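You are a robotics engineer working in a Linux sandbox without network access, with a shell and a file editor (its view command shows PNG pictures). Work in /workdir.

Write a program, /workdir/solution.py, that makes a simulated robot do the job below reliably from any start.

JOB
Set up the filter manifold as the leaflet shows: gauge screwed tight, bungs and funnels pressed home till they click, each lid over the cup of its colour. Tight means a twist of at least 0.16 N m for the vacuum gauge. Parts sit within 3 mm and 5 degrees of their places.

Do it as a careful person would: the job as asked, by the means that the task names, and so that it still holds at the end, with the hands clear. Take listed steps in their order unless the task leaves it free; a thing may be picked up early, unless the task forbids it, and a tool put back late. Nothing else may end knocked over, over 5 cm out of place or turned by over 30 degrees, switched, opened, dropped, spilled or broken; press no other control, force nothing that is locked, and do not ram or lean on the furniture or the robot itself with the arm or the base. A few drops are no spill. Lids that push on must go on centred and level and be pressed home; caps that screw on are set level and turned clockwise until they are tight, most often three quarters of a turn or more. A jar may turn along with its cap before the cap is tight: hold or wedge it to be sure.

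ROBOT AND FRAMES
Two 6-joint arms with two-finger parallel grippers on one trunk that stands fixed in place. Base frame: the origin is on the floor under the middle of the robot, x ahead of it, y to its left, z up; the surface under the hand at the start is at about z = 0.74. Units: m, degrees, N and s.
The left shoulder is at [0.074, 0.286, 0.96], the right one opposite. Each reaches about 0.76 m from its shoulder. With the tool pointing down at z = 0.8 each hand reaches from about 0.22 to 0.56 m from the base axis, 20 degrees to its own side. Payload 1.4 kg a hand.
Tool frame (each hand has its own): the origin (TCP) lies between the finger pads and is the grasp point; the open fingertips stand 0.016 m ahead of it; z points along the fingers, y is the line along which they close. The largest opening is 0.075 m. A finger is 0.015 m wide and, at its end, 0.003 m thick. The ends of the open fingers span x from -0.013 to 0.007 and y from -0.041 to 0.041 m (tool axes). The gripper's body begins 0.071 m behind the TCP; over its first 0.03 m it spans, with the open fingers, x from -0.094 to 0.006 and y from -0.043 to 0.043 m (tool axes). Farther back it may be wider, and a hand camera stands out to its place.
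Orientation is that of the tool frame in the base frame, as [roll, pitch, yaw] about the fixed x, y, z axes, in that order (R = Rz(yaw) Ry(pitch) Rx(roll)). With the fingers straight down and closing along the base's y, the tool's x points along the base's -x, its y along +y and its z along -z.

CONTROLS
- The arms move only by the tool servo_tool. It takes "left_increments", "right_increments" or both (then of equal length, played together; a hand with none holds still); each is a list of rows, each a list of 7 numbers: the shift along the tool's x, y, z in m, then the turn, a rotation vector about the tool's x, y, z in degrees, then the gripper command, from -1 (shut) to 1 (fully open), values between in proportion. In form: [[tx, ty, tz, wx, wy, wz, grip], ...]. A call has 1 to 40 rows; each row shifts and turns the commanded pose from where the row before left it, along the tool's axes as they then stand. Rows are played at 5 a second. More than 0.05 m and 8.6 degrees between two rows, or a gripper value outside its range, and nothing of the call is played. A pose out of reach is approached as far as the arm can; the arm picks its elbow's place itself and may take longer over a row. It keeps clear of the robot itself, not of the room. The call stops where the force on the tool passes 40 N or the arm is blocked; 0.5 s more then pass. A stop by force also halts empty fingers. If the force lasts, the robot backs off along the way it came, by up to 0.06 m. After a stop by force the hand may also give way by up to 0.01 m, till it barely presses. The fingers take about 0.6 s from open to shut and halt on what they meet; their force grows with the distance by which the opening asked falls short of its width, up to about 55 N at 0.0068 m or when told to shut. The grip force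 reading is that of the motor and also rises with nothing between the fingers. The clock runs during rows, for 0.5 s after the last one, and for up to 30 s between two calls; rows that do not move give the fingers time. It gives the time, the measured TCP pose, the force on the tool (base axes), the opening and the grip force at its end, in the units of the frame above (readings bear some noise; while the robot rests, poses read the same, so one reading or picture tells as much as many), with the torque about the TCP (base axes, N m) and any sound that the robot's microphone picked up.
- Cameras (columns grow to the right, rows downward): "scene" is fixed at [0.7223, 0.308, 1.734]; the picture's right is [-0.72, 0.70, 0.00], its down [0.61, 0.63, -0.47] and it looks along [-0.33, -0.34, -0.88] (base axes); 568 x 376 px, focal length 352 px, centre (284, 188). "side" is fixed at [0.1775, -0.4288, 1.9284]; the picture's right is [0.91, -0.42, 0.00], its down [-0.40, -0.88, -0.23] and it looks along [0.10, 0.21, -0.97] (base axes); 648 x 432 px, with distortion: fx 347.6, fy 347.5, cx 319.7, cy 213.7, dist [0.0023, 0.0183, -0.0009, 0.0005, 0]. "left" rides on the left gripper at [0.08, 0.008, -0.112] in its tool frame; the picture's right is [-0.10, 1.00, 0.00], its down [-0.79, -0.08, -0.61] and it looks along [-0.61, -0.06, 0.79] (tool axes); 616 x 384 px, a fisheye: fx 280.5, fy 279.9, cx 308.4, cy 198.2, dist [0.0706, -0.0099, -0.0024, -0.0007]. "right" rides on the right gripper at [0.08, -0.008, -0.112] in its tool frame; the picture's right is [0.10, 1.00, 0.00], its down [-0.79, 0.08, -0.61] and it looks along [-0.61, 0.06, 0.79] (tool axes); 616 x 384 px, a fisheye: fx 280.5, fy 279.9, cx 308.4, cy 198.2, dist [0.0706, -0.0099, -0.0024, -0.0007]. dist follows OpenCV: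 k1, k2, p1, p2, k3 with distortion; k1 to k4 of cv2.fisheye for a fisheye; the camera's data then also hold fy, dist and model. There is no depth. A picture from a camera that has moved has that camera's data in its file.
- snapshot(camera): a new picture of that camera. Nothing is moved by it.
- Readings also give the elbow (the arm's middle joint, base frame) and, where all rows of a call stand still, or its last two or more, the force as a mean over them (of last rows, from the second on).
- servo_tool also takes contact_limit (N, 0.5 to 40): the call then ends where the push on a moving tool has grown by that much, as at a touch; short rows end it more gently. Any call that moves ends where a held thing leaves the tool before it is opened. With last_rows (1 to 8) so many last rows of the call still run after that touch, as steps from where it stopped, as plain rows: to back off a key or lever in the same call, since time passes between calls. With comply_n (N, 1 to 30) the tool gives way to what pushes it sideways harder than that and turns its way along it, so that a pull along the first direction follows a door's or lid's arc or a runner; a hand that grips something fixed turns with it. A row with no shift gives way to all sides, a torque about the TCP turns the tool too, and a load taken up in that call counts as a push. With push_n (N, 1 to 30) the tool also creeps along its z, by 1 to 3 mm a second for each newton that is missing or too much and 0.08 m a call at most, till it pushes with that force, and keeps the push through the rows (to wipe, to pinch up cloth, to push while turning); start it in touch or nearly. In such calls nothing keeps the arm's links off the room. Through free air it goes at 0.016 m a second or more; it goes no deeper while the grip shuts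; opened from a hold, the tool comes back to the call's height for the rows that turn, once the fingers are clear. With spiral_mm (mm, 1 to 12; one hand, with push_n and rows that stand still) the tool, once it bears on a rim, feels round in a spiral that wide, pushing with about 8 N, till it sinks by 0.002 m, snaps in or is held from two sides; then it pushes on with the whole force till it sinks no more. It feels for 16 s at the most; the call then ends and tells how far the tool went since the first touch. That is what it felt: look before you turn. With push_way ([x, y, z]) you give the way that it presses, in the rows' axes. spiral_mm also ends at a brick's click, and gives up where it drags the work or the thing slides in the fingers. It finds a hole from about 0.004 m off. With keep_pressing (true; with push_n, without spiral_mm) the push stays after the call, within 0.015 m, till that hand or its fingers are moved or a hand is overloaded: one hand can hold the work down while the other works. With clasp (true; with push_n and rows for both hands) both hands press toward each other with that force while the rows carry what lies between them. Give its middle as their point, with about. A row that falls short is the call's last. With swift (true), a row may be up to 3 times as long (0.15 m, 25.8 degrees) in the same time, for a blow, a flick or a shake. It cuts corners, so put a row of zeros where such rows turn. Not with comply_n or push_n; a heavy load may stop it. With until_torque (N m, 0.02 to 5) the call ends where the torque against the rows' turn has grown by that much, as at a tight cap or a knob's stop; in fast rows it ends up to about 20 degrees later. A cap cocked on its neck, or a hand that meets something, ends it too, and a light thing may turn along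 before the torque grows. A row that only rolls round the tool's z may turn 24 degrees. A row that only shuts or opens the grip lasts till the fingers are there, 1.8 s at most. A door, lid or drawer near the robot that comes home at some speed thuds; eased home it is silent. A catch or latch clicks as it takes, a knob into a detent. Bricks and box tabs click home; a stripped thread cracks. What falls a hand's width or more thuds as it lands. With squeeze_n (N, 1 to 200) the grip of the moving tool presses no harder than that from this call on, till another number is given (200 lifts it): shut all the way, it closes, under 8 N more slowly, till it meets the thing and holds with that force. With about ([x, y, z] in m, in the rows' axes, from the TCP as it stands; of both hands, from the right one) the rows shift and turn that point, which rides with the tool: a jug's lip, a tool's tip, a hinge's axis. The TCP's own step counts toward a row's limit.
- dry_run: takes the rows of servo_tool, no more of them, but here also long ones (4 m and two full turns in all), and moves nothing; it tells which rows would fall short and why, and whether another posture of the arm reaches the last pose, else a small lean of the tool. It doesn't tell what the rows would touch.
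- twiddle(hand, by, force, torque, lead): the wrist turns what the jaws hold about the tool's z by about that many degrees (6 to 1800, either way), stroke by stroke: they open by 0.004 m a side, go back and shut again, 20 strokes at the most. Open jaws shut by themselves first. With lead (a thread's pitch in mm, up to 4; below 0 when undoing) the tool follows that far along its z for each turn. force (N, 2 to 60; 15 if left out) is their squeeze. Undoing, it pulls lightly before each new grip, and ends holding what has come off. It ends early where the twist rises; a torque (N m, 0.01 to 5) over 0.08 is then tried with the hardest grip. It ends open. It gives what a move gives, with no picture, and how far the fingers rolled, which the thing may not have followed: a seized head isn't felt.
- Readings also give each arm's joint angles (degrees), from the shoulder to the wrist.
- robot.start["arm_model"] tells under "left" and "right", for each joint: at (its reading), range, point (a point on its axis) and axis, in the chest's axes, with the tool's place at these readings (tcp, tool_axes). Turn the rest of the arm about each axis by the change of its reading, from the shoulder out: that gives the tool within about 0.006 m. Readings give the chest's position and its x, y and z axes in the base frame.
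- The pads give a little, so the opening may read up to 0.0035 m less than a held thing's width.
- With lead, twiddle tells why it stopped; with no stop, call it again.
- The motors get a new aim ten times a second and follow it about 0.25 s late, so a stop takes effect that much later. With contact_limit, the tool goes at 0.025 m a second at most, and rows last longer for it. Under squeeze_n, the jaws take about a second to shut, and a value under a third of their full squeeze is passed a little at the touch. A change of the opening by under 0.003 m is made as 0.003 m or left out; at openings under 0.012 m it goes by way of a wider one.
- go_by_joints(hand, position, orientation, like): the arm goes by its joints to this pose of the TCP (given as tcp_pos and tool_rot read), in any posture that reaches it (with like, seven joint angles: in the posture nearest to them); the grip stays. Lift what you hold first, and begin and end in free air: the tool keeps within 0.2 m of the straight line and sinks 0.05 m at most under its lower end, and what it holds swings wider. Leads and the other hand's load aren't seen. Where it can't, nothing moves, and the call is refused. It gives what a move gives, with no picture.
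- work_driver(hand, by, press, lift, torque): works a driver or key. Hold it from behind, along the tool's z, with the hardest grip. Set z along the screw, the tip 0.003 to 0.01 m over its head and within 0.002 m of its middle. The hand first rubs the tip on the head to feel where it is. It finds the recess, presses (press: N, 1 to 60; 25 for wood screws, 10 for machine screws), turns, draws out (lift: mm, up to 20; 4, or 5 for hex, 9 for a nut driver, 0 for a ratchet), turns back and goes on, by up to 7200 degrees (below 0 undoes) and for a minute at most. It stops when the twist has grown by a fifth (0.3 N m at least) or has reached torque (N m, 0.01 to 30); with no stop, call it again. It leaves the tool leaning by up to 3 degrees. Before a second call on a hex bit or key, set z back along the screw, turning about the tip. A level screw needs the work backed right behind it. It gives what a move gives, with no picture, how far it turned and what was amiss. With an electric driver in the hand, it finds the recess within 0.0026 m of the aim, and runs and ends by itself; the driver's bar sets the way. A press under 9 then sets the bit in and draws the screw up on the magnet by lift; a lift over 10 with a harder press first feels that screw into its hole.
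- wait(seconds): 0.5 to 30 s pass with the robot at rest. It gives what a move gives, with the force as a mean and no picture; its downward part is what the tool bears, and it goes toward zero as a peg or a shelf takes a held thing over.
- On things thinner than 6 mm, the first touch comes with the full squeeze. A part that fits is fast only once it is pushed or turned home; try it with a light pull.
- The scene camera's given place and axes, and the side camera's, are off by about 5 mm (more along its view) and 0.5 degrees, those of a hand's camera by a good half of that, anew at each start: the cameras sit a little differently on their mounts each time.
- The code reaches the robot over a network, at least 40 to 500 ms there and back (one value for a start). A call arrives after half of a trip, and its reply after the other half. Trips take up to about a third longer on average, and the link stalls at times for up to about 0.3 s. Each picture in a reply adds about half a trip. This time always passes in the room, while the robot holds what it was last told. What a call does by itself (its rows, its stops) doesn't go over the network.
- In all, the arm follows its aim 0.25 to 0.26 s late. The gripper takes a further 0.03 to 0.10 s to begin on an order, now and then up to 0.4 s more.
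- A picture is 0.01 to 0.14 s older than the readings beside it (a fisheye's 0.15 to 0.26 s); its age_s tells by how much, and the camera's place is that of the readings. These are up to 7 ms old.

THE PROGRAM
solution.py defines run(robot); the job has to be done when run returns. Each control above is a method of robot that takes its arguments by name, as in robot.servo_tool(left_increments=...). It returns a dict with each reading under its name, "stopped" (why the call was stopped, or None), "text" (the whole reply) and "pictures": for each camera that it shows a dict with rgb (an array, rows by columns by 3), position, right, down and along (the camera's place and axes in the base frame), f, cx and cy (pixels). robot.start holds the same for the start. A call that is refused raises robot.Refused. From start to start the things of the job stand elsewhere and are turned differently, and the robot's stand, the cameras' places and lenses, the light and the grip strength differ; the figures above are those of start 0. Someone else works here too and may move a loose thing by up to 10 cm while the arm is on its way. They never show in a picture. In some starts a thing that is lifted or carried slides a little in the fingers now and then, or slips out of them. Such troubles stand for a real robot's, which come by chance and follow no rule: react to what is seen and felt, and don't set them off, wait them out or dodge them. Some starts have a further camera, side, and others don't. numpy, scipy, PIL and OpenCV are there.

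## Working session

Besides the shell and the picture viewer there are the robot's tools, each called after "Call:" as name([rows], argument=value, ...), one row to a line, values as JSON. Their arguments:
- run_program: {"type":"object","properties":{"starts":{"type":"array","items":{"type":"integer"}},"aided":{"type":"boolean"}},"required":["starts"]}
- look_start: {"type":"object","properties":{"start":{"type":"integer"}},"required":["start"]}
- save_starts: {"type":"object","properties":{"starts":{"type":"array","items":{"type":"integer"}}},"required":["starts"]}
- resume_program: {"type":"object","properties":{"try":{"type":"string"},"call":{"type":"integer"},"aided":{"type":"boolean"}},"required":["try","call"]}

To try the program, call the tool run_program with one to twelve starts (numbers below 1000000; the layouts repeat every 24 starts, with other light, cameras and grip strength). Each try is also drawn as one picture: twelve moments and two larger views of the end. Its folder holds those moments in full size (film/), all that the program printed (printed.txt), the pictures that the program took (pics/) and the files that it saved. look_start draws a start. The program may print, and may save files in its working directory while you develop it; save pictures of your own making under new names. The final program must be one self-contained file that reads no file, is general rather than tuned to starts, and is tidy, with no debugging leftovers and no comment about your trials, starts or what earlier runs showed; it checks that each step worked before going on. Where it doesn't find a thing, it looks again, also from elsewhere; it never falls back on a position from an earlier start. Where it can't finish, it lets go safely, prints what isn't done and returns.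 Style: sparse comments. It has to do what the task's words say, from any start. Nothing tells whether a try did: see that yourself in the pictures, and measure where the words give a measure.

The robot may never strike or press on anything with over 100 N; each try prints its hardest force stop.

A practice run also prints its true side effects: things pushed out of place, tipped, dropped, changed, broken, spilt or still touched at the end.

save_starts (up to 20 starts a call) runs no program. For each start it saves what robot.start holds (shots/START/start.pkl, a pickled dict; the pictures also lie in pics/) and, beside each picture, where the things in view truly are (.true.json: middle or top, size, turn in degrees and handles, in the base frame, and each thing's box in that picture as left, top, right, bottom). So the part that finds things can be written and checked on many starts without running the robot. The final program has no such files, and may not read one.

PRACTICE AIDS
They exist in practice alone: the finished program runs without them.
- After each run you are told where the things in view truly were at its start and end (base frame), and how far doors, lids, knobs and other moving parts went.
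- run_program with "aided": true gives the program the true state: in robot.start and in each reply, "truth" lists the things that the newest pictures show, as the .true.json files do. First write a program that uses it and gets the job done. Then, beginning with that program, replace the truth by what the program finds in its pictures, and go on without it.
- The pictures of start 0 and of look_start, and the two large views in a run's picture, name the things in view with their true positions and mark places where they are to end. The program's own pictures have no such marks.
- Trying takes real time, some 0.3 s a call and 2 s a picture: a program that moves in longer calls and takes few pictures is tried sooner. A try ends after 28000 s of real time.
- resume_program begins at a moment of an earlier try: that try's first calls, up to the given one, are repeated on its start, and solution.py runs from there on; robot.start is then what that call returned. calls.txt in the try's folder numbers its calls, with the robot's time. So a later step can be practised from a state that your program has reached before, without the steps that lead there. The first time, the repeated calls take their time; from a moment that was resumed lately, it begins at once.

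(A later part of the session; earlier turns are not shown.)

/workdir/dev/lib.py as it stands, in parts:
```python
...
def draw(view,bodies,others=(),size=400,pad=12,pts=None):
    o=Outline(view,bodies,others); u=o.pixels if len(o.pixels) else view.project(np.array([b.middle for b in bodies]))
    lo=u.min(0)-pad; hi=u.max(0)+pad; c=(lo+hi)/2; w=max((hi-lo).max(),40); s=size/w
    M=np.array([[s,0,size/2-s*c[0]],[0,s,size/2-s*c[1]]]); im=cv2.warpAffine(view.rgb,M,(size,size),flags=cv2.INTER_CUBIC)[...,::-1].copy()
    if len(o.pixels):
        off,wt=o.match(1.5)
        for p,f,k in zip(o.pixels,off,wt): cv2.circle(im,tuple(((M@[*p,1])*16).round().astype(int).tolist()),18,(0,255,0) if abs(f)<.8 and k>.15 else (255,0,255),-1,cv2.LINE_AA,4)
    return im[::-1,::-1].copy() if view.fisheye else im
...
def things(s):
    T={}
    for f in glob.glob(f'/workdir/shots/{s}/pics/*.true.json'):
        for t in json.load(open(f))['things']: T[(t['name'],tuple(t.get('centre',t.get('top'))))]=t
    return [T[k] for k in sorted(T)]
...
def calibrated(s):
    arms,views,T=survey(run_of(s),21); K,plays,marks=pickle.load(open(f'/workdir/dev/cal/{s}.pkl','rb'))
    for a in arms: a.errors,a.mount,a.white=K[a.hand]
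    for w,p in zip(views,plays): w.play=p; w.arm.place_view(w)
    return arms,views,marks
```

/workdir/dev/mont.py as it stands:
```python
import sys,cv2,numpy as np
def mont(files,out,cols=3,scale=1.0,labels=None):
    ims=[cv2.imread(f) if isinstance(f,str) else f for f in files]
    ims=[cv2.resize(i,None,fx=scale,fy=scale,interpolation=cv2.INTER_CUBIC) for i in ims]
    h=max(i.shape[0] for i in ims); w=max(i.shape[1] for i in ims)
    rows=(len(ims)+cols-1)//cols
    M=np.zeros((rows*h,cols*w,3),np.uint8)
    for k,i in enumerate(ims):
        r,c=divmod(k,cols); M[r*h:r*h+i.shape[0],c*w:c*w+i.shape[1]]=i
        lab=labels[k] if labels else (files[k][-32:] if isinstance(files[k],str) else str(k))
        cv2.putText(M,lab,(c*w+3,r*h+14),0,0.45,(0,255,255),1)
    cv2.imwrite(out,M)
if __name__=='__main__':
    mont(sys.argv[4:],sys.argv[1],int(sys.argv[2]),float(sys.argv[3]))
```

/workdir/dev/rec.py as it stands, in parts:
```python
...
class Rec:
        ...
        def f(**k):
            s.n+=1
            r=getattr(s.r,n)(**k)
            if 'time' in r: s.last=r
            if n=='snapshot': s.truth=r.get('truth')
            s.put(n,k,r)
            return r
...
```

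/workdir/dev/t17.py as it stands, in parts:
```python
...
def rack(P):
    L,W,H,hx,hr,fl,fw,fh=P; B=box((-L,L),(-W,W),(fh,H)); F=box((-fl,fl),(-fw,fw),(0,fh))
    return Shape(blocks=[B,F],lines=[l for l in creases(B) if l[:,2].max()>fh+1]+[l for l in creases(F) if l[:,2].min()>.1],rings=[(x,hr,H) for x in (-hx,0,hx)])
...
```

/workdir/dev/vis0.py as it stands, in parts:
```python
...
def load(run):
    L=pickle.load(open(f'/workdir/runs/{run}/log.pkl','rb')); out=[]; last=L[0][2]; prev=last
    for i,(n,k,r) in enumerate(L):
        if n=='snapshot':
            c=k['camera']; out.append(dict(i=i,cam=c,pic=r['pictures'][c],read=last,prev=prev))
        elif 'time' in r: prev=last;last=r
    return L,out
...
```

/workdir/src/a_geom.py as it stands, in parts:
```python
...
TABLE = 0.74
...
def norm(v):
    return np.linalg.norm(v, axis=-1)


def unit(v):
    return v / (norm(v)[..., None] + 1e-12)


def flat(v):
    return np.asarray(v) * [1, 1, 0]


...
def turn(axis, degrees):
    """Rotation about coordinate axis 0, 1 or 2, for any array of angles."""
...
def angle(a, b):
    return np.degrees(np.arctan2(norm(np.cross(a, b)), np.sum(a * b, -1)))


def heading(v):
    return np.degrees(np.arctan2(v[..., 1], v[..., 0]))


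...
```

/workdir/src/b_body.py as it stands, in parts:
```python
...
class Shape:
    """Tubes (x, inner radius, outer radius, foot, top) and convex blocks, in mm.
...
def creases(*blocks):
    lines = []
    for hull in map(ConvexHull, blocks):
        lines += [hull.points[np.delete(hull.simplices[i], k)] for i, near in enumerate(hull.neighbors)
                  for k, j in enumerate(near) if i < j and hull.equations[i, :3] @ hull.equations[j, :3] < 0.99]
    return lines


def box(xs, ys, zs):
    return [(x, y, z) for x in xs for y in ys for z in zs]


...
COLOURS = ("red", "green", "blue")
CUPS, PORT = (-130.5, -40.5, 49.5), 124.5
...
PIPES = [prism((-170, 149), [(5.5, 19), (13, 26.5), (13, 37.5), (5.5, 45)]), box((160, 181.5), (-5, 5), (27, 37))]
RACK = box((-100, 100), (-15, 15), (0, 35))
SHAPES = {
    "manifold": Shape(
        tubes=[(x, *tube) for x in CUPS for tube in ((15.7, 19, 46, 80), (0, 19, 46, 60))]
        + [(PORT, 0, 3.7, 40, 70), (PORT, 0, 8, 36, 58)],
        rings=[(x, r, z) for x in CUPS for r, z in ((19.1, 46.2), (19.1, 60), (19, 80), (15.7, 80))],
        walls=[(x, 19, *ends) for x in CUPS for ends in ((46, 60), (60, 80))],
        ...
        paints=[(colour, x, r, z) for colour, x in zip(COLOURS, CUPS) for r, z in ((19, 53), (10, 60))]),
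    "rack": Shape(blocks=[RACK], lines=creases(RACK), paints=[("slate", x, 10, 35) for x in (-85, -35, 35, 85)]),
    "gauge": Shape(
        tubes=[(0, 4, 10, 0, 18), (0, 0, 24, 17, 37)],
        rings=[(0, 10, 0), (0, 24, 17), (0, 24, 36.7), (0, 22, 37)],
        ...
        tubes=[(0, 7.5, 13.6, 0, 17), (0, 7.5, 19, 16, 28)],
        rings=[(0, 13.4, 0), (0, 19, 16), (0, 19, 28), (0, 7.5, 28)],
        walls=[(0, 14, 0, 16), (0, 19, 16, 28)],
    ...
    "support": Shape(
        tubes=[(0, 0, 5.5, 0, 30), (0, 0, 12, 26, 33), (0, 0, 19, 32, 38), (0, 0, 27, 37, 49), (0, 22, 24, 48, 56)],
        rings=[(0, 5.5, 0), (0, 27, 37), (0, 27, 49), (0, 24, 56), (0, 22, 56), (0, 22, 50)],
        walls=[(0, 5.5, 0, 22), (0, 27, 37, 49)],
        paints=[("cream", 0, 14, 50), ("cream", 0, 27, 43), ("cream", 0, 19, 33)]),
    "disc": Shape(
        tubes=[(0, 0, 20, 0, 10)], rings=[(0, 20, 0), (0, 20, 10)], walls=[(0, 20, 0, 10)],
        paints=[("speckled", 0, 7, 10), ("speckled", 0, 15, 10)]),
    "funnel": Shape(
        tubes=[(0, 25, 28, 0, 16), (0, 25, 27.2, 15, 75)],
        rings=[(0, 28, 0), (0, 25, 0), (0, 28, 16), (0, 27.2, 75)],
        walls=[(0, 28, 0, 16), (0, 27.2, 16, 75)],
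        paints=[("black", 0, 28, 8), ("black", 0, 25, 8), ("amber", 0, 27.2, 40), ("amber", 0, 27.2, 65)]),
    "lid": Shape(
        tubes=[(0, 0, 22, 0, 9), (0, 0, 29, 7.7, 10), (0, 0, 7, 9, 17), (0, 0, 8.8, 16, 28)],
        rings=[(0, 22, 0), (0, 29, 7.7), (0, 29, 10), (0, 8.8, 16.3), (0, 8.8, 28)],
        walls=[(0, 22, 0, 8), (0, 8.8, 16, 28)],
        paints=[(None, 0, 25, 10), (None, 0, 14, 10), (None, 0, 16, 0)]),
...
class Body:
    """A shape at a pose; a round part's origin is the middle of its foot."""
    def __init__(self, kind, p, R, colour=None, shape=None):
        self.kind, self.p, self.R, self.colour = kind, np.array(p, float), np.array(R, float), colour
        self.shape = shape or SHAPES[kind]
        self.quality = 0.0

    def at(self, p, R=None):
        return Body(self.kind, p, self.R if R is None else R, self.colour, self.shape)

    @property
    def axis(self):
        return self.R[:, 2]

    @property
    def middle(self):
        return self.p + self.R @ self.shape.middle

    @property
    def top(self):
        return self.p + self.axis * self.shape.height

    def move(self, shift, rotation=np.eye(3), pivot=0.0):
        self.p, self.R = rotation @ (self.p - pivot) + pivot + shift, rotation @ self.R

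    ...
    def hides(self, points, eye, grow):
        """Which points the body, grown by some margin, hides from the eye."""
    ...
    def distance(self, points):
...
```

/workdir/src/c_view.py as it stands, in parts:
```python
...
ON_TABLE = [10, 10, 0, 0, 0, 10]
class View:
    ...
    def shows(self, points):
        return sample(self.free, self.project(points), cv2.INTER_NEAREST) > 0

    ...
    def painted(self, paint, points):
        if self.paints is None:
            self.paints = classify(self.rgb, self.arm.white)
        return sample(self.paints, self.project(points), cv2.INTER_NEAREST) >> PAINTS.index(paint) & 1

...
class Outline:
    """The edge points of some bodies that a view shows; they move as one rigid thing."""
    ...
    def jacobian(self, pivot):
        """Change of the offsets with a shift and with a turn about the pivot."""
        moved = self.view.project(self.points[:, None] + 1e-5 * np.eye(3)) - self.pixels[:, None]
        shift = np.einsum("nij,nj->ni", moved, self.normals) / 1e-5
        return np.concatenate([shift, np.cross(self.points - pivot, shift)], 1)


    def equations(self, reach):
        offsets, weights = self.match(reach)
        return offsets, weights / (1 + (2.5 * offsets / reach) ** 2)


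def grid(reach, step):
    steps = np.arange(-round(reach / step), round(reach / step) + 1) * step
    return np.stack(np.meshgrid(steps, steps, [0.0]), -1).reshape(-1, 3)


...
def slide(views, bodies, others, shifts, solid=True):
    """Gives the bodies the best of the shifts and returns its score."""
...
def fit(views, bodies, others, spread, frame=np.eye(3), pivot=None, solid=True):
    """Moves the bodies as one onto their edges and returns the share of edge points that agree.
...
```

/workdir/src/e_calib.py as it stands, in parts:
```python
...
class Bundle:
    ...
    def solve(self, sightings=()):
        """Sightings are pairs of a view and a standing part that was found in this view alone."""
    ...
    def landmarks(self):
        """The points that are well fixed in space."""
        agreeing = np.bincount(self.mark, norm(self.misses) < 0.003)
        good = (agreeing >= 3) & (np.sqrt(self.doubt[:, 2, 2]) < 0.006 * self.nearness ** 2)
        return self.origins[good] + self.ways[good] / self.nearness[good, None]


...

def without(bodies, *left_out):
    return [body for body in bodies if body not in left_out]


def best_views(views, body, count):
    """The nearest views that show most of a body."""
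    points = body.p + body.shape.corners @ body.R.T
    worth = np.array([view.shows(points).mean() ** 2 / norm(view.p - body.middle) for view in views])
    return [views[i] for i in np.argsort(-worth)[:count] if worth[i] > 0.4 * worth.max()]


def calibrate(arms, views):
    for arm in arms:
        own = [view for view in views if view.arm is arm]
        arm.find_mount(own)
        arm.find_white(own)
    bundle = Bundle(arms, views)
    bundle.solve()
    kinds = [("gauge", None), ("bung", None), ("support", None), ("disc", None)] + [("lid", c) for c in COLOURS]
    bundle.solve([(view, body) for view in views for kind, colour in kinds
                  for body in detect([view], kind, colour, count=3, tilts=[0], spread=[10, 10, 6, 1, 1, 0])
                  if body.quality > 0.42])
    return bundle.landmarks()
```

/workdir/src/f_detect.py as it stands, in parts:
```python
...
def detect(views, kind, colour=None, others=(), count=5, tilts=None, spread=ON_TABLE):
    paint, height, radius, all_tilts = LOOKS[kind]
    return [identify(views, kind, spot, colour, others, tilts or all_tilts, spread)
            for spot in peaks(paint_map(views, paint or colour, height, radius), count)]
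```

View /workdir/view/m1.png

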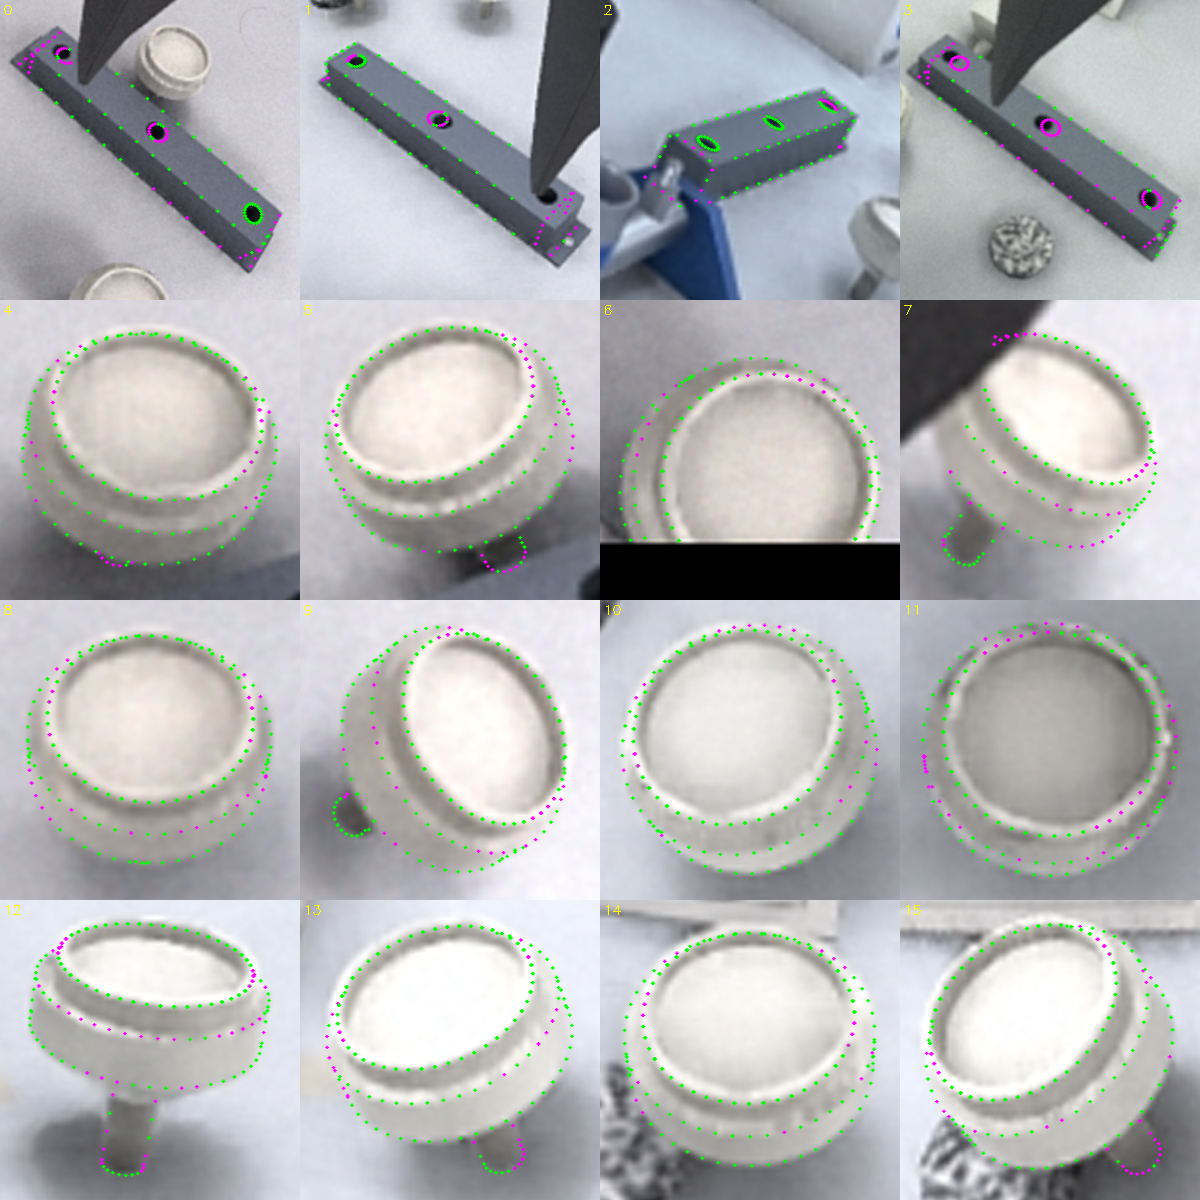

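```bash
cd /workdir && export OMP_NUM_THREADS=1 OPENBLAS_NUM_THREADS=1 && cat > dev/t18.py <<'E'
exec(open('/workdir/dev/lib.py').read())
def remake(sh,rings):
    n=Shape(tubes=sh.tubes*1000,rings=rings*1000,walls=sh.walls*1000); n.paints=sh.paints; return n
sp=SHAPES['support']; SHAPES['support']=Shape(tubes=[(0,0,5,0,30),(0,0,12,26,33),(0,0,19,32,38),(0,0,26.6,37.5,48.6),(0,21.8,23.3,48,55.5)],rings=[(0,5.2,0),(0,27,37),(0,27,49),(0,23.7,56),(0,21.3,56),(0,21.3,51)],walls=[(0,5.2,0,22),(0,27,37,49)]); SHAPES['support'].paints=sp.paints
D={k:[] for k in ('support','disc','bung','gauge','lid','funnel')}
for s in (0,3,5,8,11,15,18):
    arms,views,marks=calibrated(s)
    for k in D:
        for b in detect(views,k,'green' if k=='lid' else None,tilts=[90*(k=='funnel')],count=3):
            if b.quality>.4: D[k].append((best_views(views,b,5),b))
for k,items in D.items():
    sh=SHAPES[k]; rings=sh.rings.copy()
    for it in range(3):
        A=[[] for r in rings]
        for V,b in items:
            b.shape=remake(sh,rings); fit(V,[b],(),[3,3,2,0,0,3])
            for w in V:
                c=b.at(b.p); fit([w],[c],(),[.5,.5,.5,0,0,0]); o=Outline(w,[c])
                if len(o.points)<10: continue
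                off,wt=o.equations(1.5); J=o.jacobian(c.p)[:,:3]@c.R; L=(o.points-c.p)@c.R
                for i,(x,r,z) in enumerate(rings):
                    m=(abs(norm(L[:,:2])-r)<1e-6)&(abs(L[:,2]-z)<1e-6); A[i]+=list(np.c_[np.sum(J*unit(flat(L)),1),J[:,2],off][m]*np.sqrt(wt[m,None]))
        for i,a in enumerate(A):
            a=np.array(a+[[1e3,0,0],[0,1e3,0]]); rings[i,1:]+=np.linalg.lstsq(a[:,:2],a[:,2],rcond=None)[0]
    print(k,len(items),[(tuple((1e3*a[1:]).round(1).tolist()),tuple((1e3*b[1:]).round(1).tolist()),len(c)) for a,b,c in zip(sh.rings,rings,A)],'z %.1f'%np.mean([1e3*(b.p[2]-TABLE) for V,b in items]))
E
python dev/t18.py
```

```text
support 17 [((5.2, 0.0), (4.4, 1.2), 731), ((27.0, 37.0), (26.6, 36.9), 2080), ((27.0, 49.0), (27.0, 49.0), 2830), ((23.7, 56.0), (23.1, 55.9), 3905), ((21.3, 56.0), (21.8, 55.5), 3917), ((21.3, 51.0), (20.9, 51.3), 2268)] z -0.4
disc 21 [((20.0, 0.0), (20.2, 1.9), 2779), ((20.0, 10.0), (19.9, 9.3), 4226)] z 0.3
bung 21 [((13.4, 0.0), (14.0, 1.9), 1766), ((19.0, 16.0), (18.7, 15.2), 2495), ((19.0, 28.0), (18.9, 27.8), 4926), ((7.5, 28.0), (7.1, 28.1), 2060)] z 0.1
gauge 0 [((10.0, 0.0), (10.0, 0.0), 0), ((24.0, 17.0), (24.0, 17.0), 0), ((24.0, 36.7), (24.0, 36.7), 0), ((22.0, 37.0), (22.0, 37.0), 0)] z nan
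lid 7 [((22.0, 0.0), (21.3, 0.4), 86), ((29.0, 7.7), (29.1, 8.1), 988), ((29.0, 10.0), (29.2, 9.6), 1649), ((8.8, 16.3), (8.2, 14.6), 368), ((8.8, 28.0), (8.0, 28.0), 700)] z -0.6
funnel 17 [((28.0, 0.0), (27.0, -0.2), 2137), ((25.0, 0.0), (26.2, -0.3), 1626), ((28.0, 16.0), (27.2, 16.0), 1983), ((27.2, 75.0), (27.6, 74.8), 3272)] z 28.0
numpy/_core/fromnumeric.py:3860: RuntimeWarning: Mean of empty slice.
  return _methods._mean(a, axis=axis, dtype=dtype,
numpy/_core/_methods.py:144: RuntimeWarning: invalid value encountered in scalar divide
  ret = ret.dtype.type(ret / rcount)
```

```bash
cd /workdir && export OMP_NUM_THREADS=1 OPENBLAS_NUM_THREADS=1 && python - <<'E'
import re
s=open('src/b_body.py').read()
s=s.replace('RACK = box((-100, 100), (-15, 15), (0, 35))','RACK = [box((-101, 101), (-16, 16), (2, 31)), box((-115, 115), (-18, 18), (0, 3))]')
s=s.replace('''    "rack": Shape(blocks=[RACK], lines=creases(RACK), paints=[("slate", x, 10, 35) for x in (-85, -35, 35, 85)]),''','''    "rack": Shape(
        blocks=RACK, lines=creases(RACK[0]), rings=[(x, 6.5, 31) for x in (-85, 0, 85)],
        paints=[("slate", x, 10, 31) for x in (-85, -40, 40, 85)]),''')
s=s.replace('''        rings=[(0, 5.5, 0), (0, 27, 37), (0, 27, 49), (0, 24, 56), (0, 22, 56), (0, 22, 50)],
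        walls=[(0, 5.5, 0, 22), (0, 27, 37, 49)],
        paints=[("cream", 0, 14, 50),''','''        rings=[(0, 5.2, 0), (0, 26.8, 37), (0, 27, 49), (0, 23.5, 56), (0, 21.4, 56), (0, 21.2, 51.2)],
        walls=[(0, 5.2, 0, 22), (0, 27, 37, 49)],
        paints=[("cream", 0, 14, 51),''').replace("tubes=[(0, 0, 5.5, 0, 30), (0, 0, 12, 26, 33), (0, 0, 19, 32, 38), (0, 0, 27, 37, 49), (0, 22, 24, 48, 56)],","tubes=[(0, 0, 5.5, 0, 30), (0, 0, 12, 26, 33), (0, 0, 19, 32, 38), (0, 0, 27, 37, 49),\n               (0, 21.3, 23.6, 48, 56)],")
s=s.replace("rings=[(0, 20, 0), (0, 20, 10)], walls","rings=[(0, 20, 1), (0, 20, 9.7)], walls")
s=s.replace('''        tubes=[(0, 25, 28, 0, 16), (0, 25, 27.2, 15, 75)],
        rings=[(0, 28, 0), (0, 25, 0), (0, 28, 16), (0, 27.2, 75)],
        walls=[(0, 28, 0, 16), (0, 27.2, 16, 75)],
        paints=[("black", 0, 28, 8), ("black", 0, 25, 8), ("amber", 0, 27.2, 40), ("amber", 0, 27.2, 65)]),''','''        tubes=[(0, 25.5, 27.7, 0, 75)],
        rings=[(0, 27.5, 0), (0, 25.5, 0), (0, 27.5, 16), (0, 27.6, 75)],
        walls=[(0, 27.6, 0, 16), (0, 27.6, 16, 75)],
        paints=[("black", 0, 27.7, 8), ("black", 0, 25.5, 8), ("amber", 0, 27.7, 40), ("amber", 0, 27.7, 65)]),''')
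s=s.replace("(0, 8.8, 16.3), (0, 8.8, 28)],\n        walls=[(0, 22, 0, 8), (0, 8.8, 16, 28)]","(0, 8.6, 16), (0, 8.6, 28)],\n        walls=[(0, 22, 0, 8), (0, 8.7, 16, 28)]").replace("rings=[(0, 13.4, 0), (0, 19, 16)","rings=[(0, 13.6, 0.5), (0, 18.9, 15.8)")
open('src/b_body.py','w').write(s)
E
python - <<'E'
exec(open('/workdir/dev/lib.py').read())
# resting tilts from the hull of each profile
for k in ('gauge','bung','support','lid'):
    c=SHAPES[k].corners; c=c[abs(c[:,1])<1e-9][:,[0,2]]; h=ConvexHull(c)
    print(k,sorted({(round(float(np.degrees(np.arctan2(abs(e[0]),-e[1])))),round(float(1e3*norm(c[s[0]]-c[s[1]])))) for e,s in zip(h.equations,h.simplices)}))
print([(t['tilt'],t['centre']) for s in (4,21,22) for t in things(s) if 'support' in t['name'] and t['tilt']>5])
ims=[]
for s in (0,3,12,15,18,23):
    marks=pickle.load(open(f'/workdir/dev/cal/{s}.pkl','rb'))[2]; im=np.full((330,560,3),255,np.uint8); f=lambda p:(int((.55-p[1])*330),int((1.1-p[0])*330))
    for t in things(s): cv2.circle(im,f(t['centre']),8,(0,0,0),1)
    for p in marks:
        h=p[2]-TABLE; cv2.circle(im,f(p),2,(200,200,200) if h<-.02 else (0,200,0) if h<.02 else (255,0,0) if h<.09 else (255,0,255) if h<.18 else (0,0,255),-1)
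    ims.append(im)
mont(ims,'/workdir/view/m1.png',2)
E
```

```text
gauge [(0, 20), (51, 22), (90, 20), (180, 48)]
bung [(0, 27), (71, 17), (90, 12), (180, 38)]
support [(0, 11), (60, 43), (90, 12), (116, 8), (180, 47)]
lid [(0, 44), (48, 10), (90, 2), (138, 27), (180, 18)]
[(58, [0.464, -0.637, 0.759]), (58, [0.595, -0.479, 0.758]), (58, [0.597, -0.573, 0.758])]
```

View /workdir/view/m1.png

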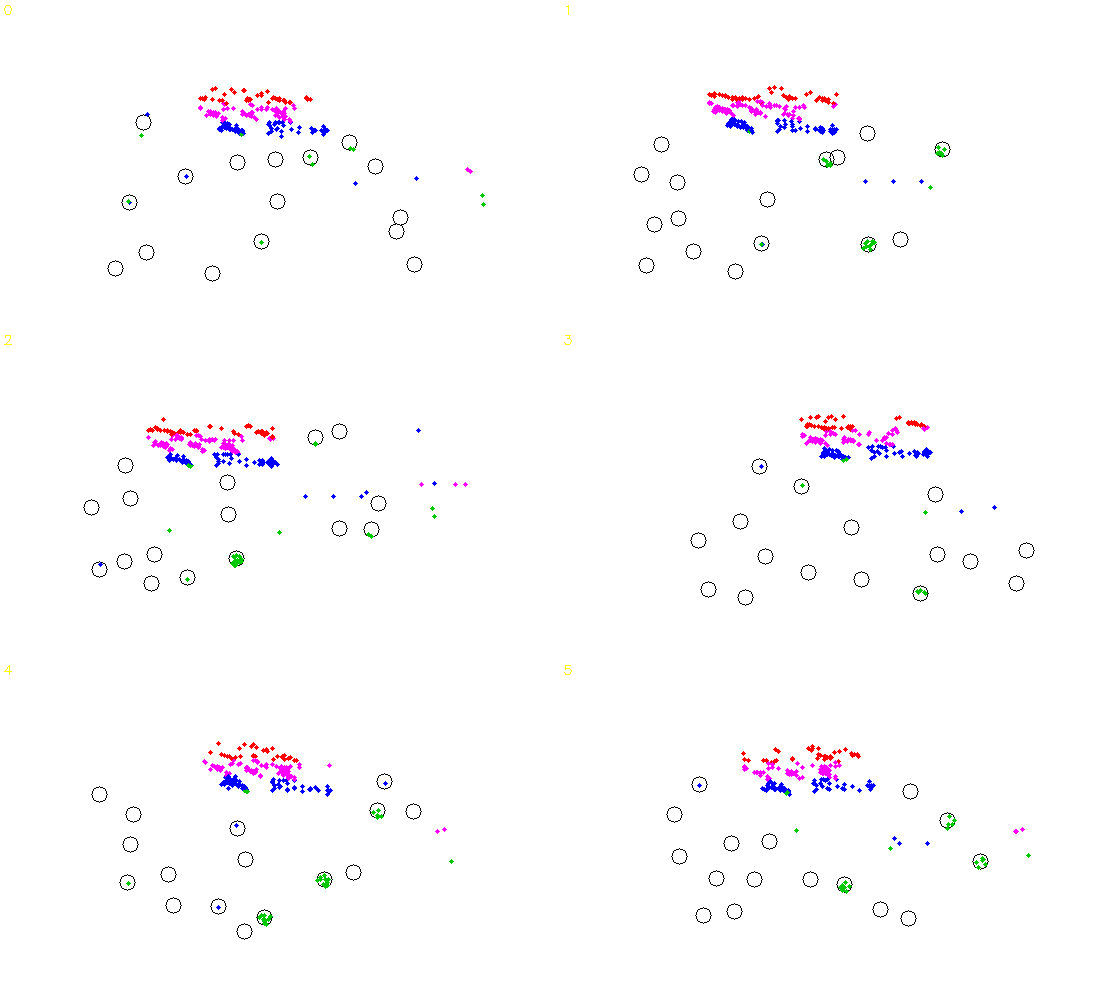

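```bash
cd /workdir && export OMP_NUM_THREADS=1 OPENBLAS_NUM_THREADS=1 && python - <<'E'
s=open('src/e_calib.py').read()
a=s.index('def without('); b=s.index('def calibrate(')
s=s[:a]+s[b:]
s=s.replace('''    kinds = [("gauge", None), ("bung", None), ("support", None), ("disc", None)] + [("lid", c) for c in COLOURS]
    bundle.solve([(view, body) for view in views for kind, colour in kinds
''','''    bundle.solve([(view, body) for view in views for kind, colour in KIT if kind != "funnel"
''')
open('src/e_calib.py','w').write(s)
E
cat > src/f_detect.py <<'E'


# ---------------------------------------------------------------- finding things

CELL = 0.004
BENCH = np.stack(np.meshgrid(np.arange(0.1, 0.9, CELL), np.arange(-1.0, 0.5, CELL), [TABLE]), -1)[:, :, 0]
KIT = {("gauge", None): 1, ("bung", None): 3, ("support", None): 3, ("disc", None): 3, ("funnel", None): 3,
       **{("lid", colour): 1 for colour in COLOURS}}
# For each kind: the paint that gives it away, that paint's height and radius, and the tilts at which it rests.
LOOKS = {"gauge": ("black", 0.027, 0.026, (0, 180, 51, 90)), "bung": ("brown", 0.02, 0.018, (0, 180, 71, 90)),
         "support": ("cream", 0.04, 0.024, (0, 58, 90, 180)), "disc": ("speckled", 0.009, 0.018, (0, 90)),
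         "funnel": ("amber", 0.03, 0.028, (90, 0, 180)), "lid": (None, 0.012, 0.026, (0, 138, 180)),
         "rack": ("slate", 0.025, 0.06, (0,))}
LIKELY = 0.27


def without(bodies, *left_out):
    return [body for body in bodies if body not in left_out]


def around(bodies, point, reach):
    return [body for body in bodies if norm(body.middle - point) < body.shape.size + reach]


def visible(view, points, covers):
    seen = view.shows(points)
    for cover in covers:
        seen[seen] = ~cover.hides(points[seen], view.p, -0.0004)
    return seen


def best_views(views, body, others, count):
    """The nearest views that show most of a body."""
    worth = np.array([visible(view, body.corners[::5], others).mean() ** 2 / norm(view.p - body.middle)
                      for view in views])
    return [views[i] for i in np.argsort(-worth)[:count] if worth[i] > 0.4 * worth.max()]


def paint_map(views, paint, height, radius):
    """For each cell of the bench, how much of this paint the views show round it at that height."""
    points = BENCH + height * Z
    total, weight = np.zeros((2, *BENCH.shape[:2]), np.float32)
    for view in views:
        steepness = (view.p[2] - points[..., 2]) / norm(points - view.p) - 0.3
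        window = np.ix_(*(np.nonzero(np.any(steepness > 0, axis))[0] for axis in (1, 0)))
        share = view.shows(points[window]) * np.maximum(steepness[window], 0) ** 3
        total[window] += share * view.painted(paint, points[window])
        weight[window] += share
    inner, outer = (cv2.GaussianBlur(total / (weight + 0.001), (0, 0), k * radius / CELL) for k in (0.65, 1.6))
    return inner - 1.2 * outer


def peaks(values, count):
    tops = np.argwhere((values == cv2.dilate(values, np.ones((9, 9), np.uint8))) & (values > 0.03))
    return [BENCH[i, j] for i, j in sorted(tops, key=lambda top: -values[tuple(top)])[:count]]


def resting(kind, spot, tilt=0, yaw=0, colour=None):
    """A body on the table with its middle over the spot."""
    shape, R = SHAPES[kind], turn(2, yaw) @ turn(1, tilt)
    return Body(kind, flat(spot - R @ shape.middle) + (TABLE - np.min(shape.corners @ R[2])) * Z, R, colour)


def paint_share(views, body, others):
    shares = []
    for paint, points in body.shape.paints.items():
        points = body.p + points @ body.R.T
        hits = [hit for view in views
                for hit in view.painted(paint or body.colour, points[visible(view, points, [body, *others])])]
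        if len(hits) > 3:
            shares.append(np.mean(hits))
    return np.sqrt(np.mean(shares) * np.min(shares)) if shares else 0.0


def rate(views, body, others):
    """How sure it is that the body is there, from 0 to 1."""
    edges = slide(views, [body], others, np.zeros((1, 3)))
    return edges * min(1.0, 0.1 + 1.2 * paint_share(views, body, others))


def likeliest(views, guesses, others, reach, spread=ON_TABLE):
    """The guess that, once fitted, agrees best with the views."""
    for body in guesses:
        body.quality = slide(views[:2], [body], others, grid(reach, 0.002))
        body.quality *= 0.1 + paint_share(views[:2], body, others)
    guesses = sorted(guesses, key=lambda body: -body.quality)[:3]
    for body in guesses:
        fit(views, [body], others, spread)
        body.quality = rate(views, body, others)
    return max(guesses, key=lambda body: body.quality)


def identify(views, kind, spot, colour, others, tilts, spread):
    """The likeliest pose of a part near the spot; the first tilt is the usual one."""
    others = around(others, spot, 0.2)
    views, best = best_views(views, resting(kind, spot), others, 3), None
    for tilt in tilts:
        guesses = [resting(kind, spot, tilt, yaw, colour) for yaw in range(0, 360, 15 if tilt % 180 else 360)]
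        body = likeliest(views, guesses, others, 0.02 if tilt else 0.024, spread)
        if best is None or body.quality > 1.1 * best.quality:
            best = body
        if not 0.04 < best.quality < 0.45:
            break
    return best


def clashes(body, others):
    return any(norm(body.middle - other.middle) < 0.027 or other.distance(body.middle) < 0.004
               or other.distance(body.corners).min() < -0.009 for other in others)


def detect(views, kind, colour=None, others=(), count=5, tilts=None, spread=ON_TABLE):
    paint, height, radius, all_tilts = LOOKS[kind]
    spots = [spot for spot in peaks(paint_map(views, paint or colour, height, radius), 30)
             if all(other.distance(spot + height * Z) > 0 for other in others)]
    return [identify(views, kind, spot, colour, others, tilts or all_tilts, spread) for spot in spots[:count]]


def find_manifold(views):
    red, green, blue = (peaks(paint_map(views, colour, 0.058, 0.018), 8) for colour in COLOURS)
    guesses = [Body("manifold", spot - CUPS[1] / 1000 * unit(way), turn(2, heading(way) + slack))
               for spot in green for way in [b - spot for b in blue] + [spot - r for r in red]
               if abs(norm(way) - 0.09) < 0.025 for slack in (-6, -3, 0, 3, 6)]
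    guesses = [likeliest(best_views(views, body, (), 4), [body], (), 0.016) for body in guesses]
    return max(guesses, key=lambda body: body.quality, default=None)


def find_rack(views, others):
    spots = [spot for spot in peaks(paint_map(views, *LOOKS["rack"][:3]), 5)
             if all(other.distance(spot) > 0.04 for other in others)]
    racks = [likeliest(best_views(views, resting("rack", spot), others, 4),
                       [resting("rack", spot, 0, yaw) for yaw in range(0, 180, 6)], others, 0.03) for spot in spots]
    return [rack for rack in racks if rack.quality > LIKELY]


def find_obstacles(landmarks):
    """The leaflet as a wedge, and a post under each other high landmark."""
    marks = landmarks[(landmarks[:, 2] > TABLE + 0.02) & (norm(flat(landmarks)) < 1.2)]
    trios = marks[np.random.default_rng(0).integers(len(marks), size=(200, 3))]
    normals = unit(np.cross(trios[:, 1] - trios[:, 0], trios[:, 2] - trios[:, 0]))
    level = (np.abs(np.einsum("kni,ki->kn", marks - trios[:, :1], normals)) < 0.008) & (norm(normals) > 0.5)[:, None]
    sheet = marks[level[level.sum(1).argmax()]]
    middle = sheet.mean(0)
    normal = np.linalg.svd(sheet - middle)[2][2]
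    along = unit(np.cross(normal, Z))
    up = np.cross(along, normal) / np.cross(along, normal)[2]
    spans = (sheet - middle) @ along
    face = np.array([middle + s * along + (z - middle[2]) * up
                     for s in (spans.min() - 0.025, spans.max() + 0.025) for z in (TABLE, sheet[:, 2].max() + 0.02)])
    wedge = Shape(blocks=[1000 * np.vstack([face, flat(face + 0.2 * up) + TABLE * Z])])
    leaflet = Body("leaflet", np.zeros(3), np.eye(3), shape=wedge)
    posts = marks[(leaflet.distance(marks) > 0.12) & (marks[:, 2] > TABLE + 0.095)]
    return [leaflet] + [Body("post", top, np.eye(3), shape=POST) for top in posts]


POST = Shape(tubes=[(0, 0, 35, -300, 20)])


class Bench:
    """What is known of the things on the bench."""

    def __init__(self, views, landmarks):
        self.fixed = find_obstacles(landmarks)
        self.manifold = find_manifold(views)
        self.loose, self.seated = [], {}
        self.fixed += find_rack(views, self.bodies)
        self.find_missing(views)

    @property
    def assembly(self):
        return [self.manifold, *self.seated.values()]

    @property
    def bodies(self):
        return self.fixed + self.assembly + self.loose

    def missing(self):
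        known = [(body.kind, body.colour) for body in self.bodies]
        return {name: count - known.count(name) for name, count in KIT.items() if known.count(name) < count}

    def find_missing(self, views):
        found = [body for (kind, colour), count in self.missing().items()
                 for body in detect(views, kind, colour, self.bodies, count + 3)]
        self.found = found
        for body in sorted(found, key=lambda body: -body.quality):
            if body.quality > LIKELY and (body.kind, body.colour) in self.missing() and not clashes(body, self.bodies):
                self.loose.append(body)
E
python - <<'E'
s=open('/workdir/src/b_body.py').read()
s=s.replace('''    def move(self''','''    @property
    def corners(self):
        return self.p + self.shape.corners @ self.R.T

    def move(self''')
open('/workdir/src/b_body.py','w').write(s)
E
cat >> dev/lib.py <<'E'
def kind_of(t): return [k for k in ('lid','manifold','gauge','bung','support','disc','funnel') if k in t['name']][0]
E
cat > dev/detall.py <<'E'
exec(open('/workdir/dev/lib.py').read())
for s in map(int,sys.argv[1:]):
    arms,views,marks=calibrated(s); t=time.time(); B=Bench(views,marks); T=things(s); dt=time.time()-t; out=[]; errs=[]
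    for b in B.loose+[B.manifold]:
        if b.kind=='gauge': continue
        tt=min([t for t in T if kind_of(t)==b.kind],key=lambda t:norm(t['centre']-b.middle)); e=norm(tt['centre']-b.middle); errs.append(e)
        if e>.025 or abs(angle(b.axis,Z)-tt['tilt'])>8: out.append('BAD %s %.2f %s tilt %.0f'%(b.kind,b.quality,b.middle[:2],angle(b.axis,Z)))
    q=lambda k,L,f:'%.2f'%f([b.quality for b in L if b.kind==k] or [0])
    rej=[b for b in B.found if b not in B.loose and not clashes(b,B.bodies)]
    print(s,'%.0fs'%dt,'M %.2f'%B.manifold.quality,'rack',q('rack',B.fixed,max),len(B.fixed),' '.join(k[:3]+' '+q(k,B.loose,min)+'/'+q(k,rej,max) for k in list(LOOKS)[:6]),'err %.0f'%(1e3*max(errs)),B.missing() or '',*out,flush=True)
    pickle.dump(B,open(f'/workdir/dev/cal/bench{s}.pkl','wb'))
E
cat > dev/par.sh <<'E'
export OMP_NUM_THREADS=1 OPENBLAS_NUM_THREADS=1
python $1 $(seq 0 2 23) > /tmp/a.txt 2>&1 & python $1 $(seq 1 2 23) > /tmp/b.txt 2>&1; wait; sort -s -n /tmp/a.txt /tmp/b.txt
E
sh dev/par.sh dev/detall.py
```

```text
0 15s M 0.58 rack 0.62 4 gau 0.00/0.21 bun 0.71/0.00 sup 0.51/0.00 dis 0.56/0.39 fun 0.43/0.00 lid 0.61/0.21 err 6 {('gauge', None): 1}
1 19s M 0.62 rack 0.70 2 gau 0.00/0.02 bun 0.74/0.00 sup 0.48/0.11 dis 0.58/0.15 fun 0.50/0.00 lid 0.64/0.24 err 14 {('gauge', None): 1}
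2 17s M 0.59 rack 0.65 3 gau 0.00/0.16 bun 0.64/0.00 sup 0.31/0.06 dis 0.63/0.25 fun 0.51/0.00 lid 0.65/0.30 err 8 {('gauge', None): 1}
3 22s M 0.62 rack 0.67 2 gau 0.00/0.17 bun 0.70/0.00 sup 0.52/0.28 dis 0.57/0.31 fun 0.46/0.00 lid 0.62/0.30 err 3 {('gauge', None): 1}
4 14s M 0.55 rack 0.71 3 gau 0.00/0.03 bun 0.71/0.00 sup 0.52/0.52 dis 0.51/0.30 fun 0.45/0.00 lid 0.60/0.28 err 284 {('gauge', None): 1} BAD support 0.62 [ 0.578  -0.9157] tilt 90
5 23s M 0.59 rack 0.74 3 gau 0.33/0.18 bun 0.72/0.11 sup 0.29/0.28 dis 0.57/0.50 fun 0.46/0.19 lid 0.64/0.28 err 366 {('funnel', None): 1} BAD support 0.32 [ 0.7447 -0.4848] tilt 90 BAD support 0.29 [ 0.193  -0.7592] tilt 90
6 17s M 0.58 rack 0.67 4 gau 0.43/0.22 bun 0.71/0.00 sup 0.49/0.22 dis 0.52/0.37 fun 0.46/0.00 lid 0.61/0.35 err 12 
7 20s M 0.61 rack 0.61 5 gau 0.00/0.02 bun 0.72/0.00 sup 0.47/0.00 dis 0.53/0.12 fun 0.45/0.00 lid 0.62/0.23 err 7 {('gauge', None): 1}
8 20s M 0.57 rack 0.61 2 gau 0.00/0.12 bun 0.64/0.02 sup 0.38/0.26 dis 0.49/0.44 fun 0.51/0.00 lid 0.60/0.26 err 12 {('gauge', None): 1}
9 18s M 0.61 rack 0.71 3 gau 0.00/0.04 bun 0.76/0.00 sup 0.46/0.00 dis 0.62/0.37 fun 0.64/0.00 lid 0.65/0.38 err 4 {('gauge', None): 1}
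10 17s M 0.62 rack 0.73 2 gau 0.00/0.03 bun 0.69/0.00 sup 0.52/0.28 dis 0.55/0.33 fun 0.47/0.00 lid 0.53/0.28 err 3 {('gauge', None): 1}
11 15s M 0.58 rack 0.59 2 gau 0.63/0.29 bun 0.70/0.00 sup 0.52/0.00 dis 0.61/0.34 fun 0.55/0.11 lid 0.63/0.24 err 6 {('funnel', None): 1}
12 16s M 0.62 rack 0.69 5 gau 0.00/0.18 bun 0.71/0.00 sup 0.48/0.00 dis 0.57/0.56 fun 0.55/0.00 lid 0.62/0.64 err 459 {('gauge', None): 1} BAD disc 0.57 [ 0.6314 -1.0146] tilt 90
13 14s M 0.57 rack 0.65 2 gau 0.57/0.08 bun 0.73/0.00 sup 0.49/0.00 dis 0.54/0.23 fun 0.43/0.00 lid 0.59/0.23 err 6 
14 16s M 0.59 rack 0.70 3 gau 0.00/0.12 bun 0.77/0.00 sup 0.50/0.23 dis 0.60/0.24 fun 0.51/0.00 lid 0.67/0.27 err 8 {('gauge', None): 1}
15 17s M 0.60 rack 0.53 2 gau 0.00/0.15 bun 0.71/0.00 sup 0.49/0.18 dis 0.57/0.43 fun 0.54/0.00 lid 0.67/0.23 err 5 {('gauge', None): 1}
16 14s M 0.61 rack 0.72 4 gau 0.00/0.03 bun 0.74/0.00 sup 0.52/0.00 dis 0.60/0.44 fun 0.47/0.00 lid 0.66/0.25 err 8 {('gauge', None): 1}
17 19s M 0.58 rack 0.69 2 gau 0.00/0.01 bun 0.72/0.00 sup 0.48/0.30 dis 0.57/0.36 fun 0.54/0.00 lid 0.59/0.29 err 6 {('gauge', None): 1}
18 18s M 0.64 rack 0.67 4 gau 0.00/0.08 bun 0.73/0.00 sup 0.47/0.31 dis 0.60/0.48 fun 0.47/0.00 lid 0.60/0.29 err 7 {('gauge', None): 1}
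19 14s M 0.58 rack 0.65 3 gau 0.00/0.16 bun 0.75/0.00 sup 0.52/0.17 dis 0.51/0.36 fun 0.58/0.00 lid 0.64/0.26 err 294 {('gauge', None): 1} BAD disc 0.51 [ 0.6054 -1.0241] tilt 90
20 17s M 0.55 rack 0.68 3 gau 0.46/0.01 bun 0.73/0.00 sup 0.44/0.43 dis 0.57/0.18 fun 0.56/0.00 lid 0.62/0.23 err 402  BAD support 0.52 [ 0.5596 -0.9163] tilt 90
21 19s M 0.57 rack 0.65 3 gau 0.00/0.01 bun 0.74/0.00 sup 0.39/0.00 dis 0.48/0.24 fun 0.53/0.00 lid 0.62/0.22 err 9 {('gauge', None): 1}
22 19s M 0.58 rack 0.61 4 gau 0.36/0.06 bun 0.70/0.00 sup 0.39/0.00 dis 0.53/0.34 fun 0.48/0.00 lid 0.61/0.23 err 3 
23 15s M 0.54 rack 0.60 5 gau 0.40/0.02 bun 0.70/0.00 sup 0.45/0.00 dis 0.55/0.31 fun 0.38/0.00 lid 0.58/0.03 err 9 
```

```bash
cd /workdir && export OMP_NUM_THREADS=1 OPENBLAS_NUM_THREADS=1 && cat > dev/t19.py <<'E'
exec(open('/workdir/dev/lib.py').read())
ims=[];lab=[]
def add(V,b,o,tag):
    for w in V[:2]: ims.append(draw(w,[b],o,size=200,pad=20)); lab.append('%s %.2f p%.2f'%(tag,slide([w],[b],o,np.zeros((1,3))),paint_share([w],b,o)))
arms,views,marks=calibrated(0); m=paint_map(views,'black',.027,.026); sp=np.array([.345,-.577,TABLE]); P=peaks(m,30); print([(i,p) for i,p in enumerate(P) if norm(p-sp)<.05],len(P), [p[:2].round(2).tolist() for p in P[:8]])
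b=identify(views,'gauge',sp,None,[],[0],ON_TABLE); print(b.quality); add(best_views(views,b,[],3),b,[],'g')
for s,k in ((4,'support'),(12,'disc'),(12,'lid'),(5,'support'),(20,'support')):
    arms,views,marks=calibrated(s); B=pickle.load(open(f'/workdir/dev/cal/bench{s}.pkl','rb')); T=things(s)
    for b in B.found:
        if b.kind==k and b.quality>.31 and (min(norm(t['centre']-b.middle) for t in T)>.03 or b.axis[2]<.3): o=around(B.fixed+[B.manifold],b.middle,.2); add(best_views(views,b,o,3),b,o,'%d %s'%(s,k[:3]))
for s,c in ((5,(.736,.148)),(11,(.697,.015))):
    arms,views,marks=calibrated(s); B=pickle.load(open(f'/workdir/dev/cal/bench{s}.pkl','rb')); print([(b.kind,b.middle,round(b.quality,2),clashes(b,B.fixed)) for b in B.found if norm(b.middle[:2]-c)<.06])
mont(ims[:24],'/workdir/view/m1.png',6,labels=lab)
E
python dev/t19.py
```

```text
[(26, array([ 0.332, -0.56 ,  0.74 ]))] 30 [[0.23, 0.28], [0.9, 0.16], [0.58, -0.19], [0.33, 0.27], [0.9, 0.45], [0.9, 0.1], [0.9, 0.02], [0.9, -0.84]]
0.6221621705933259
[('gauge', array([0.7013, 0.1448, 0.764 ]), np.float64(0.33), False), ('funnel', array([0.7464, 0.1357, 0.7677]), np.float64(0.19), False)]
[('gauge', array([0.6705, 0.0145, 0.764 ]), np.float64(0.29), False), ('funnel', array([0.7199, 0.0148, 0.7677]), np.float64(0.11), False)]
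```

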